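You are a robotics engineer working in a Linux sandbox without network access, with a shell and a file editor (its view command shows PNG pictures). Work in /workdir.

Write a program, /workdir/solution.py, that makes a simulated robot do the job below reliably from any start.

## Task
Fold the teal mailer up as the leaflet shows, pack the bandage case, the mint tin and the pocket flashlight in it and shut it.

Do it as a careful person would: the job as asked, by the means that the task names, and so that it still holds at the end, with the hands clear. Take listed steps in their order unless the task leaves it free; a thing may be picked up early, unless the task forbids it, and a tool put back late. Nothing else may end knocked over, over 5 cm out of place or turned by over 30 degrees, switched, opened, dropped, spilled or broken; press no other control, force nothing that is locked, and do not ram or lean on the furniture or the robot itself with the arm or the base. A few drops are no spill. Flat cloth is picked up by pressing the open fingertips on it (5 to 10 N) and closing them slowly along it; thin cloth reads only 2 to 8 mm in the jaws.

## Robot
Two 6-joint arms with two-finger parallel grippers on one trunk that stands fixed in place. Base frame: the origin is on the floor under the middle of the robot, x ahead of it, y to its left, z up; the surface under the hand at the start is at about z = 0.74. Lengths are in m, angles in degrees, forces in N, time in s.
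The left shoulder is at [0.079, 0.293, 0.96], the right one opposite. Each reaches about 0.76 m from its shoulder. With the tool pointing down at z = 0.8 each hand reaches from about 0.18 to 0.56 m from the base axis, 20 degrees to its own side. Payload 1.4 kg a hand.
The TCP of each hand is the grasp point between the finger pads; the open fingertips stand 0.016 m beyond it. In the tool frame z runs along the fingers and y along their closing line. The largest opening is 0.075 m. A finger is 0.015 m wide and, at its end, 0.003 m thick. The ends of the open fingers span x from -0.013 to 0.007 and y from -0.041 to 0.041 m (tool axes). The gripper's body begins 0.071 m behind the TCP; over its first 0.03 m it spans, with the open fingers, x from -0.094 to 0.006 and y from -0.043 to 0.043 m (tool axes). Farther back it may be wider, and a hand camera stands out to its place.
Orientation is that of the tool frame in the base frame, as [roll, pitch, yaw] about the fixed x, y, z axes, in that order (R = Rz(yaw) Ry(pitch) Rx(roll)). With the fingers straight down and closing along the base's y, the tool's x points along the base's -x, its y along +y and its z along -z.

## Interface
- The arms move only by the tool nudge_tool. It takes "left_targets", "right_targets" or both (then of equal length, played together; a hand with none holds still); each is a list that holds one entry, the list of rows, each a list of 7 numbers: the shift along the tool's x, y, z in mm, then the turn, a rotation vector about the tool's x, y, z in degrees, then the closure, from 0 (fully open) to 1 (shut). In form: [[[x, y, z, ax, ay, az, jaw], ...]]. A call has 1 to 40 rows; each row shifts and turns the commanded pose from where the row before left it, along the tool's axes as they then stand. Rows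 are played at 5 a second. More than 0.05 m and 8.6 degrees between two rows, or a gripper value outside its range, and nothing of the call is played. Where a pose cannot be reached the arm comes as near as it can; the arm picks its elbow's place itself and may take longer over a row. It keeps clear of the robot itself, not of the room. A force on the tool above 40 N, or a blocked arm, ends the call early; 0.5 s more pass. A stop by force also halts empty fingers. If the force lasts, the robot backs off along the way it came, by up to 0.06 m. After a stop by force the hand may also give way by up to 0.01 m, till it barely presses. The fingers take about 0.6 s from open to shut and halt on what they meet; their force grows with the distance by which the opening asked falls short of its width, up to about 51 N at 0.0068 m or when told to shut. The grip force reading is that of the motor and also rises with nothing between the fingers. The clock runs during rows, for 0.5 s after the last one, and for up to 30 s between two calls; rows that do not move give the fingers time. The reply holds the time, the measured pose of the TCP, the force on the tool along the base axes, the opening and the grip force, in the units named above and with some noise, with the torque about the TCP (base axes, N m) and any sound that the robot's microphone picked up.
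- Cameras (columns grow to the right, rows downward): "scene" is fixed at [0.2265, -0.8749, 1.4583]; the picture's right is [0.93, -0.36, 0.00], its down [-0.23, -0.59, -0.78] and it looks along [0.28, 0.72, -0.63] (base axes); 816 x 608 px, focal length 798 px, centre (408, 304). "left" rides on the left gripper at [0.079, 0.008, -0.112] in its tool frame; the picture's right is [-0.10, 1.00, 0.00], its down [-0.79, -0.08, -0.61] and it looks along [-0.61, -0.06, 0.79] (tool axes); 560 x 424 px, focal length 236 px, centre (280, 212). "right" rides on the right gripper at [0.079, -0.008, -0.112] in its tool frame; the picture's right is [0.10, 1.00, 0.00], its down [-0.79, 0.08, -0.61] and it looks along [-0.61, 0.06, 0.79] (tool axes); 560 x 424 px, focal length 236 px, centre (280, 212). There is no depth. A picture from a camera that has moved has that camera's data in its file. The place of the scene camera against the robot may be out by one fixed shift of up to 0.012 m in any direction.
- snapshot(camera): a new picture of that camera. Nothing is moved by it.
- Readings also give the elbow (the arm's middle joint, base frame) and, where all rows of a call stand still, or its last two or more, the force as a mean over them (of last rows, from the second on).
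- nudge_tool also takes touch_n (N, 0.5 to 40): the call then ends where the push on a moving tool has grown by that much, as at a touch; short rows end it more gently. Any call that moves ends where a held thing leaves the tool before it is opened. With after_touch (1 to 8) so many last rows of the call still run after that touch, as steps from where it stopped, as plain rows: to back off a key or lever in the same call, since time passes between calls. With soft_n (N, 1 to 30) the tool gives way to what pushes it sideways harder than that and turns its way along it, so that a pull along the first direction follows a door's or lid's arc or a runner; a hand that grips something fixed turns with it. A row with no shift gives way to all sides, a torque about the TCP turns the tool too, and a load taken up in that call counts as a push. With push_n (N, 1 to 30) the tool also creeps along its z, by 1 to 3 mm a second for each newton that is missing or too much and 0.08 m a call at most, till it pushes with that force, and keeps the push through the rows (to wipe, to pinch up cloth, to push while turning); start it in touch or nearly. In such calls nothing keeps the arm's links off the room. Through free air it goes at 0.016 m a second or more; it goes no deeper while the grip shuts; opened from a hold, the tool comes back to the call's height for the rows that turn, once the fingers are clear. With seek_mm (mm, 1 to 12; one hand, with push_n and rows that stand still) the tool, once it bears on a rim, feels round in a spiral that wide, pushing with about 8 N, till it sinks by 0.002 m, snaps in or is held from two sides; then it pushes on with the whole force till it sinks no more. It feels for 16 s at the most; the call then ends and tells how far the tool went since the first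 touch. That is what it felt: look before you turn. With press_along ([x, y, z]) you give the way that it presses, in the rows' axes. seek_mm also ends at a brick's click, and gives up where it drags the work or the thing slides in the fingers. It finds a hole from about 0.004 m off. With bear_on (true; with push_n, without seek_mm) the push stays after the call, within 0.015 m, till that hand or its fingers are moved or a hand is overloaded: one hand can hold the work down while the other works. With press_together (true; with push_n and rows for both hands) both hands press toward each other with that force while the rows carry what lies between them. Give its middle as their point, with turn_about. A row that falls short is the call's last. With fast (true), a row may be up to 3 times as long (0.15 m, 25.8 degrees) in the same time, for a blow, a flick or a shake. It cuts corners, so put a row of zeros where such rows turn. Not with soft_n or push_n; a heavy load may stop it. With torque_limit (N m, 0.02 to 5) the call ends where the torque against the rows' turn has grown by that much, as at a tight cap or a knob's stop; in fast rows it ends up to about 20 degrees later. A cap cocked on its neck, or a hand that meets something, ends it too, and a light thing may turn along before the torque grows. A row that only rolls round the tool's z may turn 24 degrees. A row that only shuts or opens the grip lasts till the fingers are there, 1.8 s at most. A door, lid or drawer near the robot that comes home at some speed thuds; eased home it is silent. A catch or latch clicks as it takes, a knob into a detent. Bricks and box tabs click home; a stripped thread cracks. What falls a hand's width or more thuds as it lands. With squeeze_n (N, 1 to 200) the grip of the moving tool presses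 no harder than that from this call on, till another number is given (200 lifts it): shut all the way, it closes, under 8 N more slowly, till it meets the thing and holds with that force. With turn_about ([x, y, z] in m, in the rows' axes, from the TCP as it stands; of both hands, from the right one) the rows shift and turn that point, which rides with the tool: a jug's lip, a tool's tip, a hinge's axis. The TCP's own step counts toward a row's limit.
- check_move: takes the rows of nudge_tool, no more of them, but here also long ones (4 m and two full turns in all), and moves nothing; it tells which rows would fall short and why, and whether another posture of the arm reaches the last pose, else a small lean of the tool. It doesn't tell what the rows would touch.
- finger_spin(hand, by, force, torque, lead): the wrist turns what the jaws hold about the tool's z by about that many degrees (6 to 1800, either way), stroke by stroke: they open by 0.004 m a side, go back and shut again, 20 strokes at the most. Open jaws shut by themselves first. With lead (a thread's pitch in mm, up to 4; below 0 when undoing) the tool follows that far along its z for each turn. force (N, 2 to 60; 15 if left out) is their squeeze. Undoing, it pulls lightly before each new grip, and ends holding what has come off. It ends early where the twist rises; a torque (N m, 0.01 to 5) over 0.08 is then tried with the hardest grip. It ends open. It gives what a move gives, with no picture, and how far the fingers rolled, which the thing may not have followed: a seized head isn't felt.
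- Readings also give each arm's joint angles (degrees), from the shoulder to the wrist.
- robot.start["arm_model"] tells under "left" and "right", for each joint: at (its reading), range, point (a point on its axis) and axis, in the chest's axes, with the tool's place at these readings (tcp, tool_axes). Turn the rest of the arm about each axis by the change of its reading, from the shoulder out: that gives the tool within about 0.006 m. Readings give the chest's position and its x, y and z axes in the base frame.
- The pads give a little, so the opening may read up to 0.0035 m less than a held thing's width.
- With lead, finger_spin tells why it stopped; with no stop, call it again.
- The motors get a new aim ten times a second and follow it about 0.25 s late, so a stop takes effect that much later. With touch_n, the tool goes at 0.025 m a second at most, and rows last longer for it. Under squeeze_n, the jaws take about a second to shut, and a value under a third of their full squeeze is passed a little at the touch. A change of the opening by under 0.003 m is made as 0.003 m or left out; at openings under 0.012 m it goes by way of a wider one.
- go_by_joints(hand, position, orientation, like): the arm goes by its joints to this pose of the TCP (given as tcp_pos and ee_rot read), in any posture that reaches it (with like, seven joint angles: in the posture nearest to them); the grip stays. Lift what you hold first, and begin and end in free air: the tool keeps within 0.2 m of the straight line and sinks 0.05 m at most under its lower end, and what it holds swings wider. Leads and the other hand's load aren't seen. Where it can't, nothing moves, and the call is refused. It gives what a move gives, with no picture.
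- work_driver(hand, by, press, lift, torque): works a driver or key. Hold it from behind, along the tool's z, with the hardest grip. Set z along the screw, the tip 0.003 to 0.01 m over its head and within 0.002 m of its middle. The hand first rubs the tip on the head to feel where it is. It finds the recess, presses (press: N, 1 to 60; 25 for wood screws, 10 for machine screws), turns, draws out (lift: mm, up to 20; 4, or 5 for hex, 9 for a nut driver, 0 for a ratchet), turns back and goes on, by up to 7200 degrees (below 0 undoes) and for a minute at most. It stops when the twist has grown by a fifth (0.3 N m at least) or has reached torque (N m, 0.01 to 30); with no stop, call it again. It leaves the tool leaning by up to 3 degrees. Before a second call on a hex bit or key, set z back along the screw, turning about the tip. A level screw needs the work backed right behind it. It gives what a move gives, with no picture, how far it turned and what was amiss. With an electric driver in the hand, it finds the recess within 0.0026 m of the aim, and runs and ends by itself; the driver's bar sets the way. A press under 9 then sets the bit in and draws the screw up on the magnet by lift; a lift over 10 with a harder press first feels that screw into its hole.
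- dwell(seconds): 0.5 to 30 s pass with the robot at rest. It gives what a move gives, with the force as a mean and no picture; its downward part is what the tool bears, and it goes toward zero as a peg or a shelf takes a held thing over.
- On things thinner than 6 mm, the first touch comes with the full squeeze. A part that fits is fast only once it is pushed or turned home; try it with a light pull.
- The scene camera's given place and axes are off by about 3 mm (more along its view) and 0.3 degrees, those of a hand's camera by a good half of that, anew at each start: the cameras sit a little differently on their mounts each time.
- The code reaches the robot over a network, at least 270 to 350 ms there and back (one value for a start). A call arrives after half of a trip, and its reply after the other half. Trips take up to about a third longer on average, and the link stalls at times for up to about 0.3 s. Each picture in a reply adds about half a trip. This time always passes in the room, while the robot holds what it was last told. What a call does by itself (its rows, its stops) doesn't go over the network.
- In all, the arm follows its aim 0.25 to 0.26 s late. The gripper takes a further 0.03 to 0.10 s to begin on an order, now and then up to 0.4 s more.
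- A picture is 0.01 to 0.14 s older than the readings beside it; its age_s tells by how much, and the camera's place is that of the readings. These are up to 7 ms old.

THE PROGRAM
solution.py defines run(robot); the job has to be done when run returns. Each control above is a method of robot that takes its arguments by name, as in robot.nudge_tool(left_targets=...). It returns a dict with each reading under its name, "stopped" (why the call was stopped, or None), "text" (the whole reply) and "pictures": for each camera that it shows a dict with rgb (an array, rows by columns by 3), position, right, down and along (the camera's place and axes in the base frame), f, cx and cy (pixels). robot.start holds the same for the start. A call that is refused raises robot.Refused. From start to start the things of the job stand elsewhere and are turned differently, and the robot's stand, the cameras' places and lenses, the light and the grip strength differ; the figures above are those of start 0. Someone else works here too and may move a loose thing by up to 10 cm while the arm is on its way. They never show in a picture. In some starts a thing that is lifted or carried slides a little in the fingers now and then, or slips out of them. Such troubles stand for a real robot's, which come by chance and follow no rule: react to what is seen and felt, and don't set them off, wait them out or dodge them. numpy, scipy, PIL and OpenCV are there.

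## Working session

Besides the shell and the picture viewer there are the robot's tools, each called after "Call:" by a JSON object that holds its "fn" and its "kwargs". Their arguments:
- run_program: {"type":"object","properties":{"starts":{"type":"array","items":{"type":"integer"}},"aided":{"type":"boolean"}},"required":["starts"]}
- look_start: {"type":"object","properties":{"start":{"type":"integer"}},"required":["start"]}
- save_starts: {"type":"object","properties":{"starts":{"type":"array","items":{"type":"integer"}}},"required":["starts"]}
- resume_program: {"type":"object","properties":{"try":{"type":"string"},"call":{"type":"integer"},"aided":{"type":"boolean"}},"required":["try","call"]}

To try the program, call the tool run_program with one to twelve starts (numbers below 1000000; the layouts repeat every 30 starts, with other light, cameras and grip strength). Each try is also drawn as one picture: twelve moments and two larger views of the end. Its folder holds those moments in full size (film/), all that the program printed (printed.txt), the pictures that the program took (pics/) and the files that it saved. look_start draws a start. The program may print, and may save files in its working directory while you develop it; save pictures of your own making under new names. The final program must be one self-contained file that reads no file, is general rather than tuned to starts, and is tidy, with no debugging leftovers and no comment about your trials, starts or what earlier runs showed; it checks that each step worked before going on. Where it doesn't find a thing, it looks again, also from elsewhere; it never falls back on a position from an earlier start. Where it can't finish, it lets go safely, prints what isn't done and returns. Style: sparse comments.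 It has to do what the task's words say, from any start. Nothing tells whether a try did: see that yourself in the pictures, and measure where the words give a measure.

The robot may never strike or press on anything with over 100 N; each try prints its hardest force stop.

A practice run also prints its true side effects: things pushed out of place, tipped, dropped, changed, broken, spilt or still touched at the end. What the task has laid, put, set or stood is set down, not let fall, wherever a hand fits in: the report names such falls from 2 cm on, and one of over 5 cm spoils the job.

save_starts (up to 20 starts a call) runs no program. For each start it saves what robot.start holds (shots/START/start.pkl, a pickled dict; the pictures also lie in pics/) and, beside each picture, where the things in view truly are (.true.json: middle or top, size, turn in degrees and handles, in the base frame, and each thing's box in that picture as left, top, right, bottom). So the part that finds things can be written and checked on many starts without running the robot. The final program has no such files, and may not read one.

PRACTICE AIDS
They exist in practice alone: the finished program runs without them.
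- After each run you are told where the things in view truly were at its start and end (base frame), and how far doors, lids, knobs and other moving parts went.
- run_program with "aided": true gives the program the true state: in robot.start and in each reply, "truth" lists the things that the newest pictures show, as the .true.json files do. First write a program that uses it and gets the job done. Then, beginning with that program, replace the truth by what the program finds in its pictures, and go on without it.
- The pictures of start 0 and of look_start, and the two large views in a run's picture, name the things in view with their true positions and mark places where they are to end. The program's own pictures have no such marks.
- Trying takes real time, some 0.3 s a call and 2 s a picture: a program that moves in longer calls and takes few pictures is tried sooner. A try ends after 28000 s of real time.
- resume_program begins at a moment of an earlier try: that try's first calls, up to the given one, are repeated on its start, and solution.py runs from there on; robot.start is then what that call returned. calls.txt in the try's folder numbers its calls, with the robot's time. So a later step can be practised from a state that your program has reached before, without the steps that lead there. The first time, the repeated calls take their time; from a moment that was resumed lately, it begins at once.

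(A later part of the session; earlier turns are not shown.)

```bash
cd /workdir && cat src/e_items.py src/f_job.py; cat tmp/sum tmp/lg tmp/ed.py
```

```text
SLOTS={'mint tin':-50,'bandage case':7,'pocket flashlight':57}
FINGER=np.array([(6,0,16),(-4,2.5,16),(-25,6,-8),(6,6,-8),(-50,13,-30),(6,13,-30),(-94,21,-52),(-44,24,-60),(6,24,-60)])
BODY=np.vstack([grid((-94,-44,6),(-43,0,43),(-95,-71)),grid((-80,-10),(-32,32),(-200,-140)),grid((40,76,100),(-18,18),(-133,-109))])
def hand_points(goal):
    finger=FINGER+V(0,(1-goal.jaw)*37.5,0);return np.vstack([BODY,finger,finger*V(1,-1,1)])@goal.R.T+goal.p
def nearest(A,B): return np.linalg.norm(A[:,None]-B,axis=-1).min(initial=999)
def level(a): return V(*ray(a),0)
def item_points(item,pose): return posed(border(rectangle(ITEMS[item][1]/2,ITEMS[item][2]/2,ITEM_HEIGHT),14)[0],pose)
class Grip:
    """A hold on an item: the fingers lean along it by tilt and across it by slant; turn is from its long side."""
    def __init__(s,turn,tilt,slant=0): s.turn,s.tilt,s.slant=turn,tilt,slant
    def at(s,pose,up=0,jaw=1,press=0,slant=None):
        ahead=level(pose[2]+s.turn);slant=s.slant if slant is None else slant
        along=(ahead*sind(s.tilt)-UP*cosd(s.tilt))*cosd(slant)+np.cross(UP,ahead)*sind(slant)
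        return aim(posed((0,0,up),pose)-6*ahead,along,ahead,jaw,F=-press*UP)
class Packer(Folder):
    """Finding, moving and packing the items."""
    def leaflet_gap(s,X):
        Q=(X-posed((0,0,0),s.leaflet))@Rz(s.leaflet[2]);x,y,z=np.moveaxis(Q,-1,0)
        d=np.stack([-x,x-424,z*cosd(60)-y*sind(60),y-160])
        return (np.linalg.norm(np.maximum(d,0),axis=0)+np.minimum(d.max(0),0)).min(-1)
    def room(s,h,goal,item=None):
        """The least of a goal's margins: to the joints' limits, the robot, the table, the leaflet, the box and the items."""
        P=hand_points(goal)
        card=card_points(s.angles());things=[posed(card[card[:,2]>8],s.box())]+[item_points(*other) for other in s.items.items() if other[0]!=item]
        return min(2*s.margin(h,goal)-4,np.minimum(np.maximum(P[:,0]-166,P[:,2]-872),P[:,0]-130).min(),P[:len(BODY),2].min()-TABLE-8,s.leaflet_gap(P)-20,nearest(P,np.vstack(things))-14)
    def hand_for(s,item): return 'left' if s.items[item][1]>s.box()[1] else 'right'
    def best_grip(s,h,item,packing):
        pose=s.items[item];turns=(0,180) if packing or ITEMS[item][1]>62 else (0,90,180,270)
        grips=[Grip(turn,tilt,slant) for turn in turns for tilt in((26,) if packing else(-25,-10,10,26,42)) for slant in(0,-12,12)]
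        def score(grip):
            room=min(s.room(h,grip.at(pose,up,0),item) for up in(0,105 if packing else 55))
            return min(room,20)-abs(grip.slant)/2-abs(grip.tilt-15)/10-grip.turn%180/30 if room>0 else -99
        score,grip=max(((score(grip),grip) for grip in grips),key=lambda pair:pair[0])
        return grip if score>-99 else None
    def spot_items(s,views,names):
        """Note where the views show the items; returns those that none shows well."""
        missing=[]
        for item in names:
            pose,score=find_item(views,item);s.log('  item',item,pose,float(score),s.item_error(item,pose))
            if score>.72: s.items[item]=pose
            else: missing.append(item)
        return missing
    def lookout(s,h,x=300,y=290,yaw=0): return Goal((x,-y*SIDE[h],TABLE+240),Rz(yaw*SIDE[h])@DOWN,1)
    def hunt(s,names):
        """Look for items from one place after another."""
        for place in((300,290,0),(330,380,25),(330,200,-35),(270,420,-20),(400,300,0),(300,130,0),(260,330,60)):
            if not names: return
            s.move({h:[s.goal(h).slack().but(UP*max(0,TABLE+200-s.goal(h).p[2])),s.lookout(h,*place)] for h in HANDS},step=45)
            names=s.spot_items(s.look(*CAMERAS),names)
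        if names: raise Trouble('cannot find the '+' or the '.join(names))
    def travel(s,h,goal,height,**options):
        now=s.goal(h).slack();top=TABLE+height
        s.move({h:[now.but(UP*max(0,top-now.tip()[2])),goal.but(UP*max(0,top-goal.tip()[2])),goal]},step=40,**options)
    def sight(s,h,item,hover):
        """Bring the hand over an item and look again until it lies where it is expected."""
        for _ in range(4):
            before=s.items[item];s.travel(h,hover(),120);views=s.look(h);pose,score=find_item(views,item);s.log('  sight',item,pose,float(score),s.item_error(item,pose))
            if score<.55: s.hunt([item]);continue
            pose[2]=before[2]+wrap(pose[2]-before[2],180);s.items[item]=pose
            if norm(pose-before)<22: return
        raise Trouble(f'cannot get a good look at the {item}')
    def pick(s,h,item,packing):
        def hover():
            s.grip=s.best_grip(h,item,packing)
            if s.grip is None: raise Trouble(f'no grip on the {item}')
            return s.grip.at(s.items[item],55,0)
        s.sight(h,item,hover);grip,pose=s.grip,s.items[item];width=ITEMS[item][1 if grip.turn%180 else 2];jaw=max(0,1-(width+26)/75)
        s.move({h:[grip.at(pose,25,jaw)]});s.settle(h,2.5);s.move({h:[grip.at(pose,6,jaw),grip.at(pose,0,jaw,2)]},step=10,hold=1);s.log('  down',grip.__dict__,s.lag(h),s.force(h))
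        if s.lag(h)[2]<-11: raise Trouble(f'a finger stands on the {item}')
        s.move({h:[grip.at(pose,0,1-width/75,1),grip.at(pose)]},hold=2,squeeze_n=22)
        s.move({h:[grip.at(pose,12),grip.at(pose,28)]},step=12);s.log('  picked',s.opening(h),s.lag(h),s.item_error(item,pose))
        if not 12<s.opening(h)<width+8: raise Trouble(f'missed the {item}')
        return grip
    def put(s,h,item,grip,pose,slant=None,floor=0):
        def P(up,jaw=1,press=0): return grip.at(pose,floor+up,jaw,press,slant)
        width=s.opening(h)
        if width<12: raise Trouble(f'lost the {item}')
        s.move({h:[P(24)]},step=20);s.settle(h,2,3);s.move({h:[P(8),P(0,press=3)]},step=8,hold=1);s.log('  put',s.lag(h),s.force(h),s.opening(h))
        if s.lag(h)[2]<-34: s.move({h:[P(105)]});raise Trouble(f'the {item} caught on something')
        jaw=1-(width+9)/75;s.move({h:[P(0,jaw,1),P(0,jaw),P(0,jaw),P(20,jaw)]},step=10);s.move({h:[P(110,jaw)]});s.items[item]=V(*pose)
    def pull(s,h,item):
        """Draw an item that is out of reach nearer with the fingertips."""
        base=s.chain[h].points[0]
        def P(up,tilt,roll,back=0,F=(0,0,0)):
            ahead=level(heading(s.items[item][:2]-base[:2]));plate=ahead*cosd(tilt)+UP*sind(tilt)
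            plate=plate*cosd(roll)+np.cross(UP,ahead)*sind(roll)
            return aim(posed((0,0,ITEM_HEIGHT+up),s.items[item])-ahead*(back+6),ahead*sind(tilt)-UP*cosd(tilt),plate,F=F)
        def stance():
            for option in grid(range(10,76,5),(0,-60,60,-90,90)):
                if min(s.room(h,P(up,*option),item) for up in(-4,30))>2: return option
            raise Trouble(f'cannot reach the {item}')
        s.sight(h,item,lambda:P(30,*stance(),back=25).but(jaw=0));option=stance();ahead=unit(V(*s.items[item][:2]-base[:2],0))
        back=np.clip(norm(s.items[item][:2]-base[:2])-430,-120,170);F=-5*UP-2.5*ahead*np.sign(back);s.log('  pull',option,back)
        s.move({h:[P(25,*option),P(12,*option)]});s.settle(h,2.5)
        s.move({h:[P(0,*option),P(0,*option,F=-5*UP),P(0,*option,5*np.sign(back),F),P(0,*option,back,F),P(0,*option,back),P(50,*option,back)]},step=12)
        s.items[item]=s.items[item]-V(*ahead[:2]*back,0)
    def free_spot(s,h,item,busy):
        spots=grid(np.arange(340,560,15),np.arange(150,545,15)*-SIDE[h],[TABLE]);out=spots-s.chain[h].points[0]
        gaps=[np.linalg.norm(spots[:,None]-busy,axis=-1).min(1)-25-ITEMS[item][1]/2,s.leaflet_gap(spots[:,None])-110,490-np.hypot(*out[:,:2].T)]
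        gaps+=[np.hypot(*(spots[:,:2]-pose[:2]).T)-100 for other,pose in s.items.items() if other!=item]
        i=(np.minimum(np.min(gaps,0),10)-np.hypot(*(spots[:,:2]-s.items[item][:2]).T)/25).argmax()
        return V(*spots[i,:2],heading(out[i]))
    def shift(s,item,busy):
        """Move an item to a free place where it is easy to pick up."""
        h=s.hand_for(item)
        if s.best_grip(h,item,False) is None: s.pull(h,item);s.sight(h,item,lambda:Grip(0,26).at((*s.items[item][:2],0),70,0));return
        grip=s.pick(h,item,False);spot=s.free_spot(h,item,busy)-V(0,0,grip.turn);s.log('  spot',spot)
        s.move({h:[grip.at(spot,30)]},step=25);s.put(h,item,grip,spot)
    def in_box(s,item): return (np.abs((s.items[item]-s.box())*V(1,1,0)@Rz(s.box()[2]))[:2]<(93,59)).all()
    def pack(s,item):
        h=s.hand_for(item);grip=s.pick(h,item,True);slant=9*np.sign(-SLOTS[item])*(abs(SLOTS[item])>30)
        def slot(x=SLOTS[item],y=2): return V(*posed((x,y,0),s.box())[:2],s.box()[2]+90-grip.turn)
        s.move({h:[grip.at(s.items[item],105),grip.at(slot(235*SIDE[h],-15),105,slant=0),grip.at(slot(y=-8),100,slant=slant)]},step=25)
        s.glance(h);s.move({h:[grip.at(slot(),80,slant=slant)]});s.put(h,item,grip,slot(),slant,CARD)
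FOOTPRINT=np.c_[np.vstack([edge[0][::3] for edge in EDGES.values()]),np.zeros(sum(len(edge[0][::3]) for edge in EDGES.values()))]
SIDE_WORK=np.array([(x*side,y,z) for side in(-1,1) for x,y,z in((245,92,0),(262,178,70),(205,178,70),(338,5,0),(355,100,70),(295,5,0),(205,92,0))])
FRONT_WORK=np.array([(35,-170,0),(35,-215,0)])
PRESS_POINTS={'left outer':[(-140,0)],'right outer':[(140,0)],'front':[(0,-100),(60,-100),(-60,-100)],'lid':[(0,180)],
    **{f'{h} {name}':[(side*x,y)] for h,side in SIDE.items() for name,x,y in(('back ear',125,95),('front ear',125,-95),('wing',120,195))}}
class Job(Packer):
    def survey(s):
        """Find the blank, the leaflet and the items."""
        s.items={};start=s.x.copy(),s.P.copy()
        for place in((300,290,0),(330,200,25),(300,380,-10),(260,330,60)):
            s.x,s.P=(part.copy() for part in start);s.move({h:[s.lookout(h,*place)] for h in HANDS},step=45);views=[s.view(name) for name in CAMERAS]
            pose,scores=seek(views,'card',blank_shape(),(420,0,0),(260,320,180),(20,20,8));s.doubt('box',(8,8,3),pose);s.log('blank',pose,scores*100)
            if scores.max()<.4: continue
            s.refine(views,(30,20,12,8,5,3,3))
            s.leaflet,scores=seek(views,'print',leaflet_shape(),(720,-200,-90),(324,324,50),(12,12,5));s.log('leaflet',s.leaflet,scores*100);s.show(views)
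            if scores.max()>.4 and s.stray(views)<.1: break
        else: raise Trouble('cannot find the mailer and its leaflet')
        s.edge=table_edge(views);missing=s.spot_items(views,list(ITEMS));s.locate_leaflet();s.hunt(missing)
    def locate_leaflet(s):
        middle=posed((140,40,0),s.leaflet);h='left' if middle[1]>0 else 'right';tip=V(350,-150*SIDE[h],TABLE+230);ahead=level(heading(middle-tip))
        s.move({h:[aim(tip,ahead*.6-UP,ahead,0)]},step=45)
        fits=[seek([view],'print',leaflet_shape(),s.leaflet,(96,96,16),(8,8,4)) for view in s.look('scene',h)]
        s.leaflet=max(fits,key=lambda fit:fit[1][0])[0];s.log('leaflet',*[x for fit in fits for x in(fit[0],fit[1]*100)])
    def choose_poses(s):
        """Where the front wall is folded and where the rest: near the middle, but clear of the leaflet."""
        def best(poses,ideal,shape):
            return min(poses,key=lambda p:norm((p-ideal)*V(1,1,5))+8*max(0,26-s.leaflet_gap(posed(shape,p))))
        x=max(420,s.edge+153);s.front_pose=best(grid([x],range(0,151,10),range(-96,-73,2)),V(x,0,-90),FOOTPRINT)
        s.side_pose=best(grid(range(355,386,10),range(0,111,10),(-94,-90,-86)),V(385,0,-90),np.vstack([FOOTPRINT,SIDE_WORK]));s.log('poses',s.edge,s.front_pose,s.side_pose)
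    def route(s,start,target):
        """Poses from start to target, bowed so that the blank keeps off the leaflet and within reach."""
        shift=V(*(target-start)[:2],wrap(target[2]-start[2]));u=np.linspace(0,1,max(5,int(abs(shift[2])/7)))[:,None]
        def cost(route):
            gaps=np.array([s.leaflet_gap(posed(FOOTPRINT,pose)) for pose in route])
            return np.sum(np.maximum(0,24-gaps)**2+np.maximum(0,abs(route[:,0]-400)-60)**2/9)/len(route)
        routes=[(start+shift*u+V(*bow,0)*np.sin(np.pi*u),norm(bow)) for bow in grid(range(-120,61,20),range(-60,121,20))]
        return min(routes,key=lambda pair:cost(pair[0])+pair[1]/8)[0]
    def press_point(s,h,tip,F=(0,0,0)):
        out=tip-s.chain[h].points[0];tilt=np.interp(norm(out[:2]),(430,570),(0,.65))
        return aim(tip,level(heading(out))*tilt+V(0,.17*SIDE[h],-1),level(20*SIDE[h]),F=F)
    def stroke(s,route):
        """Both hands press on the blank and slide it along a part of a route."""
        panels=frames(s.angles());points=[(*p,CARD) for name,spots in PRESS_POINTS.items() for p in spots if panels[name][0][2,2]>cosd(12)]
        tracks=np.array([posed(points,pose) for pose in route]).swapaxes(0,1)
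        def margin(pair):
            left,right=tracks[list(pair)];reach=max(np.hypot(*(t-s.chain[h].points[0])[:,:2].T).max() for h,t in zip(HANDS,(left,right)))
            return min((left-right)[:,1].min()-170,min(left[:,0].min(),right[:,0].min())-s.edge-25,570-reach,40)+10*(pair==(0,1))
        pair=max(np.ndindex(len(points),len(points)),key=margin);s.log('  stroke',pair,margin(pair),route[0],route[-1]);tracks=dict(zip(HANDS,tracks[list(pair)]))
        before=s.box();s.move({h:[s.goal(h).but(UP*max(0,TABLE+110-s.goal(h).p[2])),s.press_point(h,t[0]+UP*90)] for h,t in tracks.items()},step=45);s.look(*HANDS)
        if norm(s.box()-before)>15: return
        s.move({h:[s.press_point(h,t[0]+UP*18),s.press_point(h,t[0]),s.press_point(h,t[0],-5*UP)] for h,t in tracks.items()},step=20)
        s.move({h:[s.press_point(h,tip,3.3*v/(norm(v)+.5)-5*UP) for tip,v in zip(t,np.gradient(t,axis=0))] for h,t in tracks.items()},step=15,turn=4)
        s.log('  slid',*[s.lag(h) for h in HANDS]);s.move({h:[s.press_point(h,t[-1]+UP*up) for up in(0,20,90)] for h,t in tracks.items()},step=20)
        s.doubt('box',(10,10,4),route[-1]);s.look(*CAMERAS)
    def drag(s,target,tolerance=(7,9,3)):
        for _ in range(14):
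            if (abs(s.off(target))<tolerance).all(): return
            route=s.route(s.box(),target);turn=abs(route[-1,2]-route[0,2])
            s.stroke(route[:int(np.ceil(len(route)/np.ceil(turn/45+.01)))])
        raise Trouble('cannot slide the blank into place')
    def busy(s):
        """Points of the table that the blank or the fingers will pass over."""
        poses=[*s.route(s.box(),s.front_pose),*s.route(s.front_pose,s.side_pose)]
        wings=[(side*155+70*cosd(a),61+70*sind(a),0) for side in(-1,1) for a in range(0,360,30)]
        places=[posed(FOOTPRINT[::2],pose) for pose in poses]+[posed(FRONT_WORK,s.front_pose),posed(np.vstack([SIDE_WORK[SIDE_WORK[:,2]==0],wings]),s.side_pose)]
        return np.vstack(places)
    def in_the_way(s,item,busy):
        return nearest(item_points(item,s.items[item])*V(1,1,0),busy*V(1,1,0))<20 or s.best_grip(s.hand_for(item),item,True) is None
    def withdraw(s):
        """The working hand leaves first, then the one that holds the card down."""
        for h in sorted(HANDS,key=lambda h:h in s.held):
            try: s.back_off(h)
            except Trouble: continue
    def achieve(s,what,step,done,creases=(),tries=3):
        """Do a step, look at the result, and do it again until it shows."""
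        for _ in range(tries):
            if done(): return
            s.check(what)
            try: step()
            except Trouble as trouble: s.log('TROUBLE',str(trouble)[:50],s.ang());s.withdraw()
            s.park();s.views=s.look(*CAMERAS,creases=creases)
        if not done(): raise Trouble(f'could not {what}')
    def clear_table(s):
        busy=s.busy()
        for item in sorted(ITEMS,key=lambda item:s.items[item][0]):
            def step():
                try: s.shift(item,busy)
                except Trouble: s.withdraw();s.hunt([item]);raise
            s.achieve(f'move the {item} aside',step,lambda:not s.in_the_way(item,busy),tries=5)
    def fold_at(s,pose,creases,step,least,watch=(),tries=4):
        def placed_step(): s.drag(pose,(12,14,5) if pose is s.front_pose else (22,22,7));step()
        s.achieve(f'fold the {creases[0]}',placed_step,lambda:sum(map(s.angle,creases))>least,(*creases,*watch),tries)
    def pack_item(s,item):
        def step():
            try: s.pack(item)
            except Trouble: s.withdraw();s.hunt([item]);raise
        s.achieve(f'pack the {item}',step,lambda:s.in_box(item),tries=4)
    def steps(s):
        yield 'find the things',s.survey
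        yield 'choose a place to work',s.choose_poses
        yield 'clear the place',s.clear_table
        yield 'place the blank',lambda:s.achieve('place the blank',lambda:s.drag(s.front_pose),lambda:(abs(s.off(s.front_pose))<(7,9,3)).all())
        yield 'fold the front wall',lambda:s.fold_at(s.front_pose,['front'],s.fold_front,85,[h+' front ear' for h in HANDS])
        yield 'shift the blank',lambda:s.achieve('shift the blank',lambda:s.drag(s.side_pose),lambda:(abs(s.off(s.side_pose))<(7,9,3)).all())
        for h in HANDS: yield f'fold the {h} front ear',lambda:s.fold_at(s.side_pose,[h+' front ear'],lambda:s.fold_front_ear(h),72)
        for h in HANDS: yield f'fold the {h} back ear',lambda:s.fold_at(s.side_pose,[h+' back ear'],lambda:s.fold_back_ear(h),72)
        for h in HANDS: yield f'curl the {h} side',lambda:s.fold_at(s.side_pose,[h+' inner',h+' top'],lambda:s.curl_side(h),11)
        yield 'close the sides',lambda:s.fold_at(s.side_pose,['left outer'],s.close_sides,80,tries=1)
        for item in SLOTS: yield f'pack the {item}',lambda:s.pack_item(item)
        for h in HANDS: yield f'fold the {h} wing',lambda:s.achieve(f'fold the {h} wing',lambda:s.fold_wing(h),lambda:s.angle(h+' wing')>75,(h+' wing',))
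        yield 'fold the tuck',lambda:s.achieve('fold the tuck',lambda:s.crease_tuck('left'),lambda:s.angle('tuck')>45,('lid','tuck'))
        yield 'shut the lid',lambda:s.achieve('shut the lid',lambda:s.shut_lid('left'),lambda:s.angle('lid')>80,('lid','tuck'),tries=1)
def run(robot):
    job=Job(robot);steps=job.steps()
    for name,step in steps:
        try: step()
        except Trouble as trouble:
            job.withdraw();print(f'Stopped: {trouble}. Not done:',', '.join([name]+[later for later,_ in steps]));return
    print('The mailer is folded, packed and shut.')
#!/bin/bash
for d in $(ls -d /workdir/runs/*|tail -${1:-1}); do echo "#### $(basename $d)"; awk '/^==/{st=$0; sub(/ cpu.*/,"",st); pr=0} /^CK/{ if($0 !~ /END|GAVE/){k=$3" "$4" "$5" "$6" "$7; sub(/ [0-9]+s.*/,"",k); if(k==last && k !~ /move the/) print "  again: "$0; last=k} } /TROUBLE|^STOP|GAVE UP|END|Error|Traceback|^could|^cannot|short|out of reach/{ if(!pr){print st; pr=1}; print "  " substr($0,1,150)}' $d/log.txt; done
#!/bin/bash
d=$(ls -d /workdir/runs/${2:-}*|tail -1); cat $d/log.txt | cut -c1-260 | sed -E '/settle/d' | sed -E "$1"
def sub(p,a,b,n=1):
    t=open(p).read();assert a in t,a;open(p,'w').write(t.replace(a,b) if n==0 else t.replace(a,b,n))
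def between(p,a,b,new):
    t=open(p).read();i=t.index(a);j=t.index(b,i);open(p,'w').write(t[:i]+new+t[j:])
A,B,C,D,E,F=['/workdir/src/'+n+'.py' for n in('a_geo','b_vis','c_bot','d_fold','e_items','f_job')]
```

```bash
cd /workdir && cat tmp/build.py; tmp/rs 087_start34 180 'curl the left' 'close the sides'; cat solution.py; ls runs | tail -20
```

```text
import glob,sys
src=''.join(open(f).read() for f in sorted(glob.glob('/workdir/src/?_*.py')))
open('/workdir/dev/sol.py','w').write(src+open('/workdir/src/dbg.py').read()+'''
class Dev(Debug,Job):
    def go(s,first=None,last=None):
        import traceback,time
        try:
            for name,step in s.steps():
                if first and first not in name: continue
                first=None;s.log('==',name,s.calls,f'cpu{time.process_time():.0f}');step()
                if last and last in name: break
            s.check('END');s.log(s.ang())
        except Trouble as e: s.check('GAVE UP');s.log(e,s.ang())
        except Exception: s.log(traceback.format_exc()[-900:])
''')
import sys; sys.path.insert(0,'/workdir/dev')
from sol import *
def run(robot):
    s=Dev(robot,'/workdir/runs/087_start34/ck_180.pkl')
    pass
    s.go('curl the left','close the sides')
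082_start31
083_start31
084_start31
085_start31
086_start31
087_start32
087_start33
087_start34
087_start35
087_start46
087_start49
088_start33
089_start34
090_start34
091_start34
092_start34
093_start34
094_start34
095_start34
096_start33
```

Call:
{"fn": "resume_program", "kwargs": {"try": "087_start34", "call": 180, "aided": true}}

```text
start 34: the program ran to its end; ended at 517 s after 114 calls; force stops 0; side effects: none; picture: runs/097_start34/film.png
truly, at the start (base frame, m): teal mailer middle [0.481, 0.141, 0.741], turned -36.0 degrees; bandage case middle [0.294, 0.435, 0.748], turned 87.0 degrees; teal mailer inside top [0.484, 0.145, 0.743], turned -36.0 degrees; mint tin middle [0.379, 0.452, 0.748], turned 98.0 degrees; pocket flashlight middle [0.297, -0.439, 0.748], turned 20.0 degrees; teal mailer left front ear middle [0.322, 0.139, 0.741], turned to -0.0 degrees (shut 90.0, open 0.0); teal mailer front wall middle [0.425, 0.063, 0.741], turned to 0.0 degrees (shut 90.0, open 0.0); teal mailer right front ear middle [0.528, -0.011, 0.741], turned to -0.0 degrees (shut 90.0, open 0.0); teal mailer left outer wall middle [0.369, 0.223, 0.741], turned to 0.0 degrees (shut 90.0, open 0.0); teal mailer left wall top middle [0.338, 0.246, 0.741], turned to 0.0 degrees (shut 90.0, open 0.0); mail time stamp middle [0.35, 0.94, 0.83], turned 180.0 degrees; teal mailer left inner wall middle [0.307, 0.268, 0.741], turned to 0.0 degrees (shut 90.0, open 0.0); teal mailer right outer wall middle [0.594, 0.06, 0.741], turned to 0.0 degrees (shut 90.0, open 0.0); teal mailer left back ear middle [0.434, 0.294, 0.741], turned to 0.0 degrees (shut 90.0, open 0.0); teal mailer right wall top middle [0.625, 0.037, 0.741], turned to 0.0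 degrees (shut 90.0, open 0.0); teal mailer back wall middle [0.539, 0.22, 0.741], turned to -0.0 degrees (shut 90.0, open 0.0)
truly, at the end (base frame, m): teal mailer middle [0.407, 0.034, 0.741], turned -90.0 degrees; bandage case middle [0.294, 0.435, 0.748], turned 87.0 degrees; teal mailer inside top [0.411, 0.035, 0.743], turned -90.0 degrees; mint tin middle [0.379, 0.452, 0.748], turned 98.0 degrees; pocket flashlight middle [0.354, -0.443, 0.748], turned -28.0 degrees; teal mailer right lid wing middle [0.473, -0.084, 0.873], turned to 0.3 degrees (shut 90.0, open 0.0); teal mailer left wall top middle [0.406, 0.135, 0.812], turned to 90.7 degrees (shut 90.0, open 0.0); teal mailer left lid wing middle [0.472, 0.154, 0.873], turned to -1.4 degrees (shut 90.0, open 0.0); teal mailer right wall top middle [0.408, -0.066, 0.813], turned to 89.8 degrees (shut 90.0, open 0.0); teal mailer left outer wall middle [0.406, 0.138, 0.777], turned to 89.6 degrees (shut 90.0, open 0.0); teal mailer left inner wall middle [0.406, 0.131, 0.777], turned to 88.7 degrees (shut 90.0, open 0.0); teal mailer right outer wall middle [0.408, -0.069, 0.777], turned to 89.6 degrees (shut 90.0, open 0.0); teal mailer right inner wall middle [0.408, -0.062, 0.778], turned to 89.6 degrees (shut 90.0, open 0.0); teal mailer left back ear middle [0.441, 0.135, 0.776], turned to 89.5 degrees (shut 90.0, open 0.0); teal mailer tuck flap middle [0.476, 0.035, 0.964], turned to -0.0 degrees (shut 90.0, open 0.0); teal mailer front wall middle [0.345, 0.034, 0.777], turned to 89.0 degrees (shut 90.0, open 0.0)
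truly, parts that move: teal mailer left front ear turns from 90 (shut) to 0 (open) degrees: -0 at the start, -0 to 90.1 on the way, 89.5 at the end; teal mailer front wall turns from 90 (shut) to 0 (open) degrees: 0 at the start, 0 to 89 on the way, 89 at the end; teal mailer right front ear turns from 90 (shut) to 0 (open) degrees: -0 at the start, -0 to 95.4 on the way, 89.5 at the end; teal mailer left outer wall turns from 90 (shut) to 0 (open) degrees: 0 at the start, 0 to 90.4 on the way, 89.6 at the end; teal mailer left wall top turns from 90 (shut) to 0 (open) degrees: 0 at the start, -0.3 to 90.7 on the way, 90.7 at the end; teal mailer left inner wall turns from 90 (shut) to 0 (open) degrees: 0 at the start, 0 to 139.3 on the way, 88.7 at the end; teal mailer right outer wall turns from 90 (shut) to 0 (open) degrees: 0 at the start, 0 to 90.6 on the way, 89.6 at the end; teal mailer left back ear turns from 90 (shut) to 0 (open) degrees: 0 at the start, 0 to 97 on the way, 89.5 at the end
```

```bash
cd /workdir && tmp/lg ''
```

```text
== curl the left side 180 cpu0
CK 180 fold the left inner 319s
look 184 glance 0.0% (381,65,-84)  | T+0,+8,+1
  push (3,0) | T+0,+8,+1
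  lift (-3,75) | T+0,+8,+1 LIW=69 LWT=9
look 192 glance 0.0% (381,64,-84) li=31 | T+0,+9,+1 LIW=32 LWT=-0
look 197 achieve 0.0% (381,64,-84)  | T+0,+9,+1
== curl the right side 197 cpu1
CK 197 fold the right inner 346s
look 201 glance 0.3% (381,64,-84)  | T+0,+9,+1
  push (-6,0) | T+0,+9,+1
  lift (-3,74) | T+0,+9,+1 RIW=63 RWT=11
look 207 glance 0.3% (383,66,-85) ri=28 | T-2,+7,+2 RIW=29 RWT=-1
look 212 achieve 0.0% (382,65,-85)  | T-1,+8,+2
== close the sides 212 cpu2
CK 212 fold the left outer 373s
look 215 glance 0.1% (382,65,-85)  | T-1,+8,+2
  pinch (-2,-1,-1) 2.1 | T-1,+6,+2 LBE=97
  swung (2,0,-2) | T+1,+4,+2 BW=50 LBE=76
look 223 glance 0.0% (386,62,-85) back=51 lbe=76 | T-3,+7,+2
  pinch (1,1,2) 2.1 | T-3,+7,+2 RBE=97
  swung (2,1,1) | T-3,+7,+2 BW=91
look 232 glance 0.4% (384,62,-84) back=91 | T-1,+7,+1
  pinch (-2,-1,-0) 2.1 | T-0,+7,+1
CK 239 raised 419s
look 242 glance 0.0% (403,20,-90) back=84 rfe=87 | T+1,+10,+1 BW=85
  follow (189,20,40) (-1,-2,-2) 17.7 | T+0,+10,+0 RBE=94 RIW=48 ROW=13 RWT=8
  follow (166,18,70) (1,-0,0) 37.2 | T-1,+11,+0 LBE=79 ROW=37
  follow (128,17,94) (3,1,1) 55.9 | T-2,+11,+0 RIW=43 ROW=65
  follow (86,16,99) (-2,2,6) 62.7 | T-2,+12,-1 RFE=90 RIW=40 ROW=90
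  follow (57,20,100) (-0,-2,1) 62.7 | T-2,+12,-1 RFE=95 RIW=58 RWT=12
  follow (45,5,53) (4,13,13) 56.8 | T-3,+12,-1 RFE=90 RIW=110
  follow (44,6,54) (5,12,12) 57.0 | T-3,+12,-1
  follow (49,14,56) (0,4,9) 57.0 | T+0,+11,+0
  follow (63,18,38) (1,0,4) 40.5 | T+0,+10,+1 RBE=89 RIW=133
  follow (76,15,30) (9,3,0) 29.6 | T+0,+10,+1 RIW=138 RWT=16
  follow (79,17,30) (6,1,0) 29.1 | T+0,+10,+1
  in (1,-6,0) 29.1 | T+0,+10,+1
CK 255 rolled 445s
  pinched 14 (97,-37,84) 8.9 (-2,-1,20) | T+1,+10,+1 RIW=120 RWT=60
  gap 9.5 9.7 | T+1,+10,+2 BW=90 RIW=115 RWT=64
EXTRA 260 heard click, click
  press 9.7 (-3,1,26) | T+1,+10,+2 RIW=99 RWT=82
  open (98,-42,75) 13.5 (-3,2,26) | T+0,+10,+2
  ear (0,1,2) | T+0,+10,+2 LBE=94 RIW=89 RWT=91
CK 264 right 464s
look 267 glance 0.1% (403,21,-90) back=87 lbe=94 rfe=90 rbe=90 ro=90 rt=90 ri=90 | T-0,+9,+2
  follow (-187,18,39) (-1,-0,-2) 17.3 | T-0,+9,+2 LIW=58 LOW=13 LWT=9
  follow (-164,19,72) (-2,-1,-2) 36.7 | T-0,+9,+2 LIW=49 LOW=40
  follow (-130,15,92) (-1,3,4) 56.2 | T-0,+9,+2 LOW=65 LWT=6
  follow (-82,14,101) (-1,4,4) 62.9 | T-0,+9,+2 LFE=90 LIW=46 LOW=90
  follow (-57,21,102) (0,-3,-0) 62.9 | T-0,+9,+2 LIW=59 LWT=10
  follow (-48,-1,48) (-1,19,18) 57.2 | T-0,+9,+2 LIW=114
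  follow (-49,3,49) (-0,15,16) 57.2 | T-0,+9,+2
  follow (-49,4,50) (0,14,15) 57.4 | T-0,+9,+2
  follow (-62,12,35) (-2,6,7) 43.3 | T+1,+9,+2 LIW=133
  follow (-64,13,34) (0,5,8) 40.5 | T+1,+9,+2
  follow (-63,13,34) (-0,5,8) 40.5 | T+1,+9,+2
  follow (-79,14,29) (-6,4,2) 31.5 | T+1,+9,+2 LBE=90 LIW=139 LWT=14
  follow (-81,14,28) (-4,4,2) 28.3 | T+1,+9,+2 LWT=20
  in (4,4,2) 28.3 | T+1,+9,+2
CK 281 rolled 492s
  pinched 14 (-99,-41,85) 9.1 (-5,2,24) | T+1,+9,+2 LIW=118 LWT=62
STOP 285 row 3 (left hand): the held thing left the tool; the commanded p
  gap 9.5 9.1 | T+2,+8,+2 LIW=109 LWT=71
  press 9.1 (-6,-1,31) | T+2,+8,+1 LIW=105 LWT=75
EXTRA 288 heard click, click
  open (-100,-44,77) 13.9 (-6,-3,32) | T+2,+8,+1 LIW=92 LWT=88
ADRIFT right (-11,-11,-20)
look 294 achieve 0.6% (406,26,-91) lbe=90 lo=90 lt=90 li=90 | T+1,+8,+1 LIW=89
CK 294 END 516s
| T+1,+8,+1
```

```bash
cd /workdir
tmp/rs
```

```text
(no output)
```

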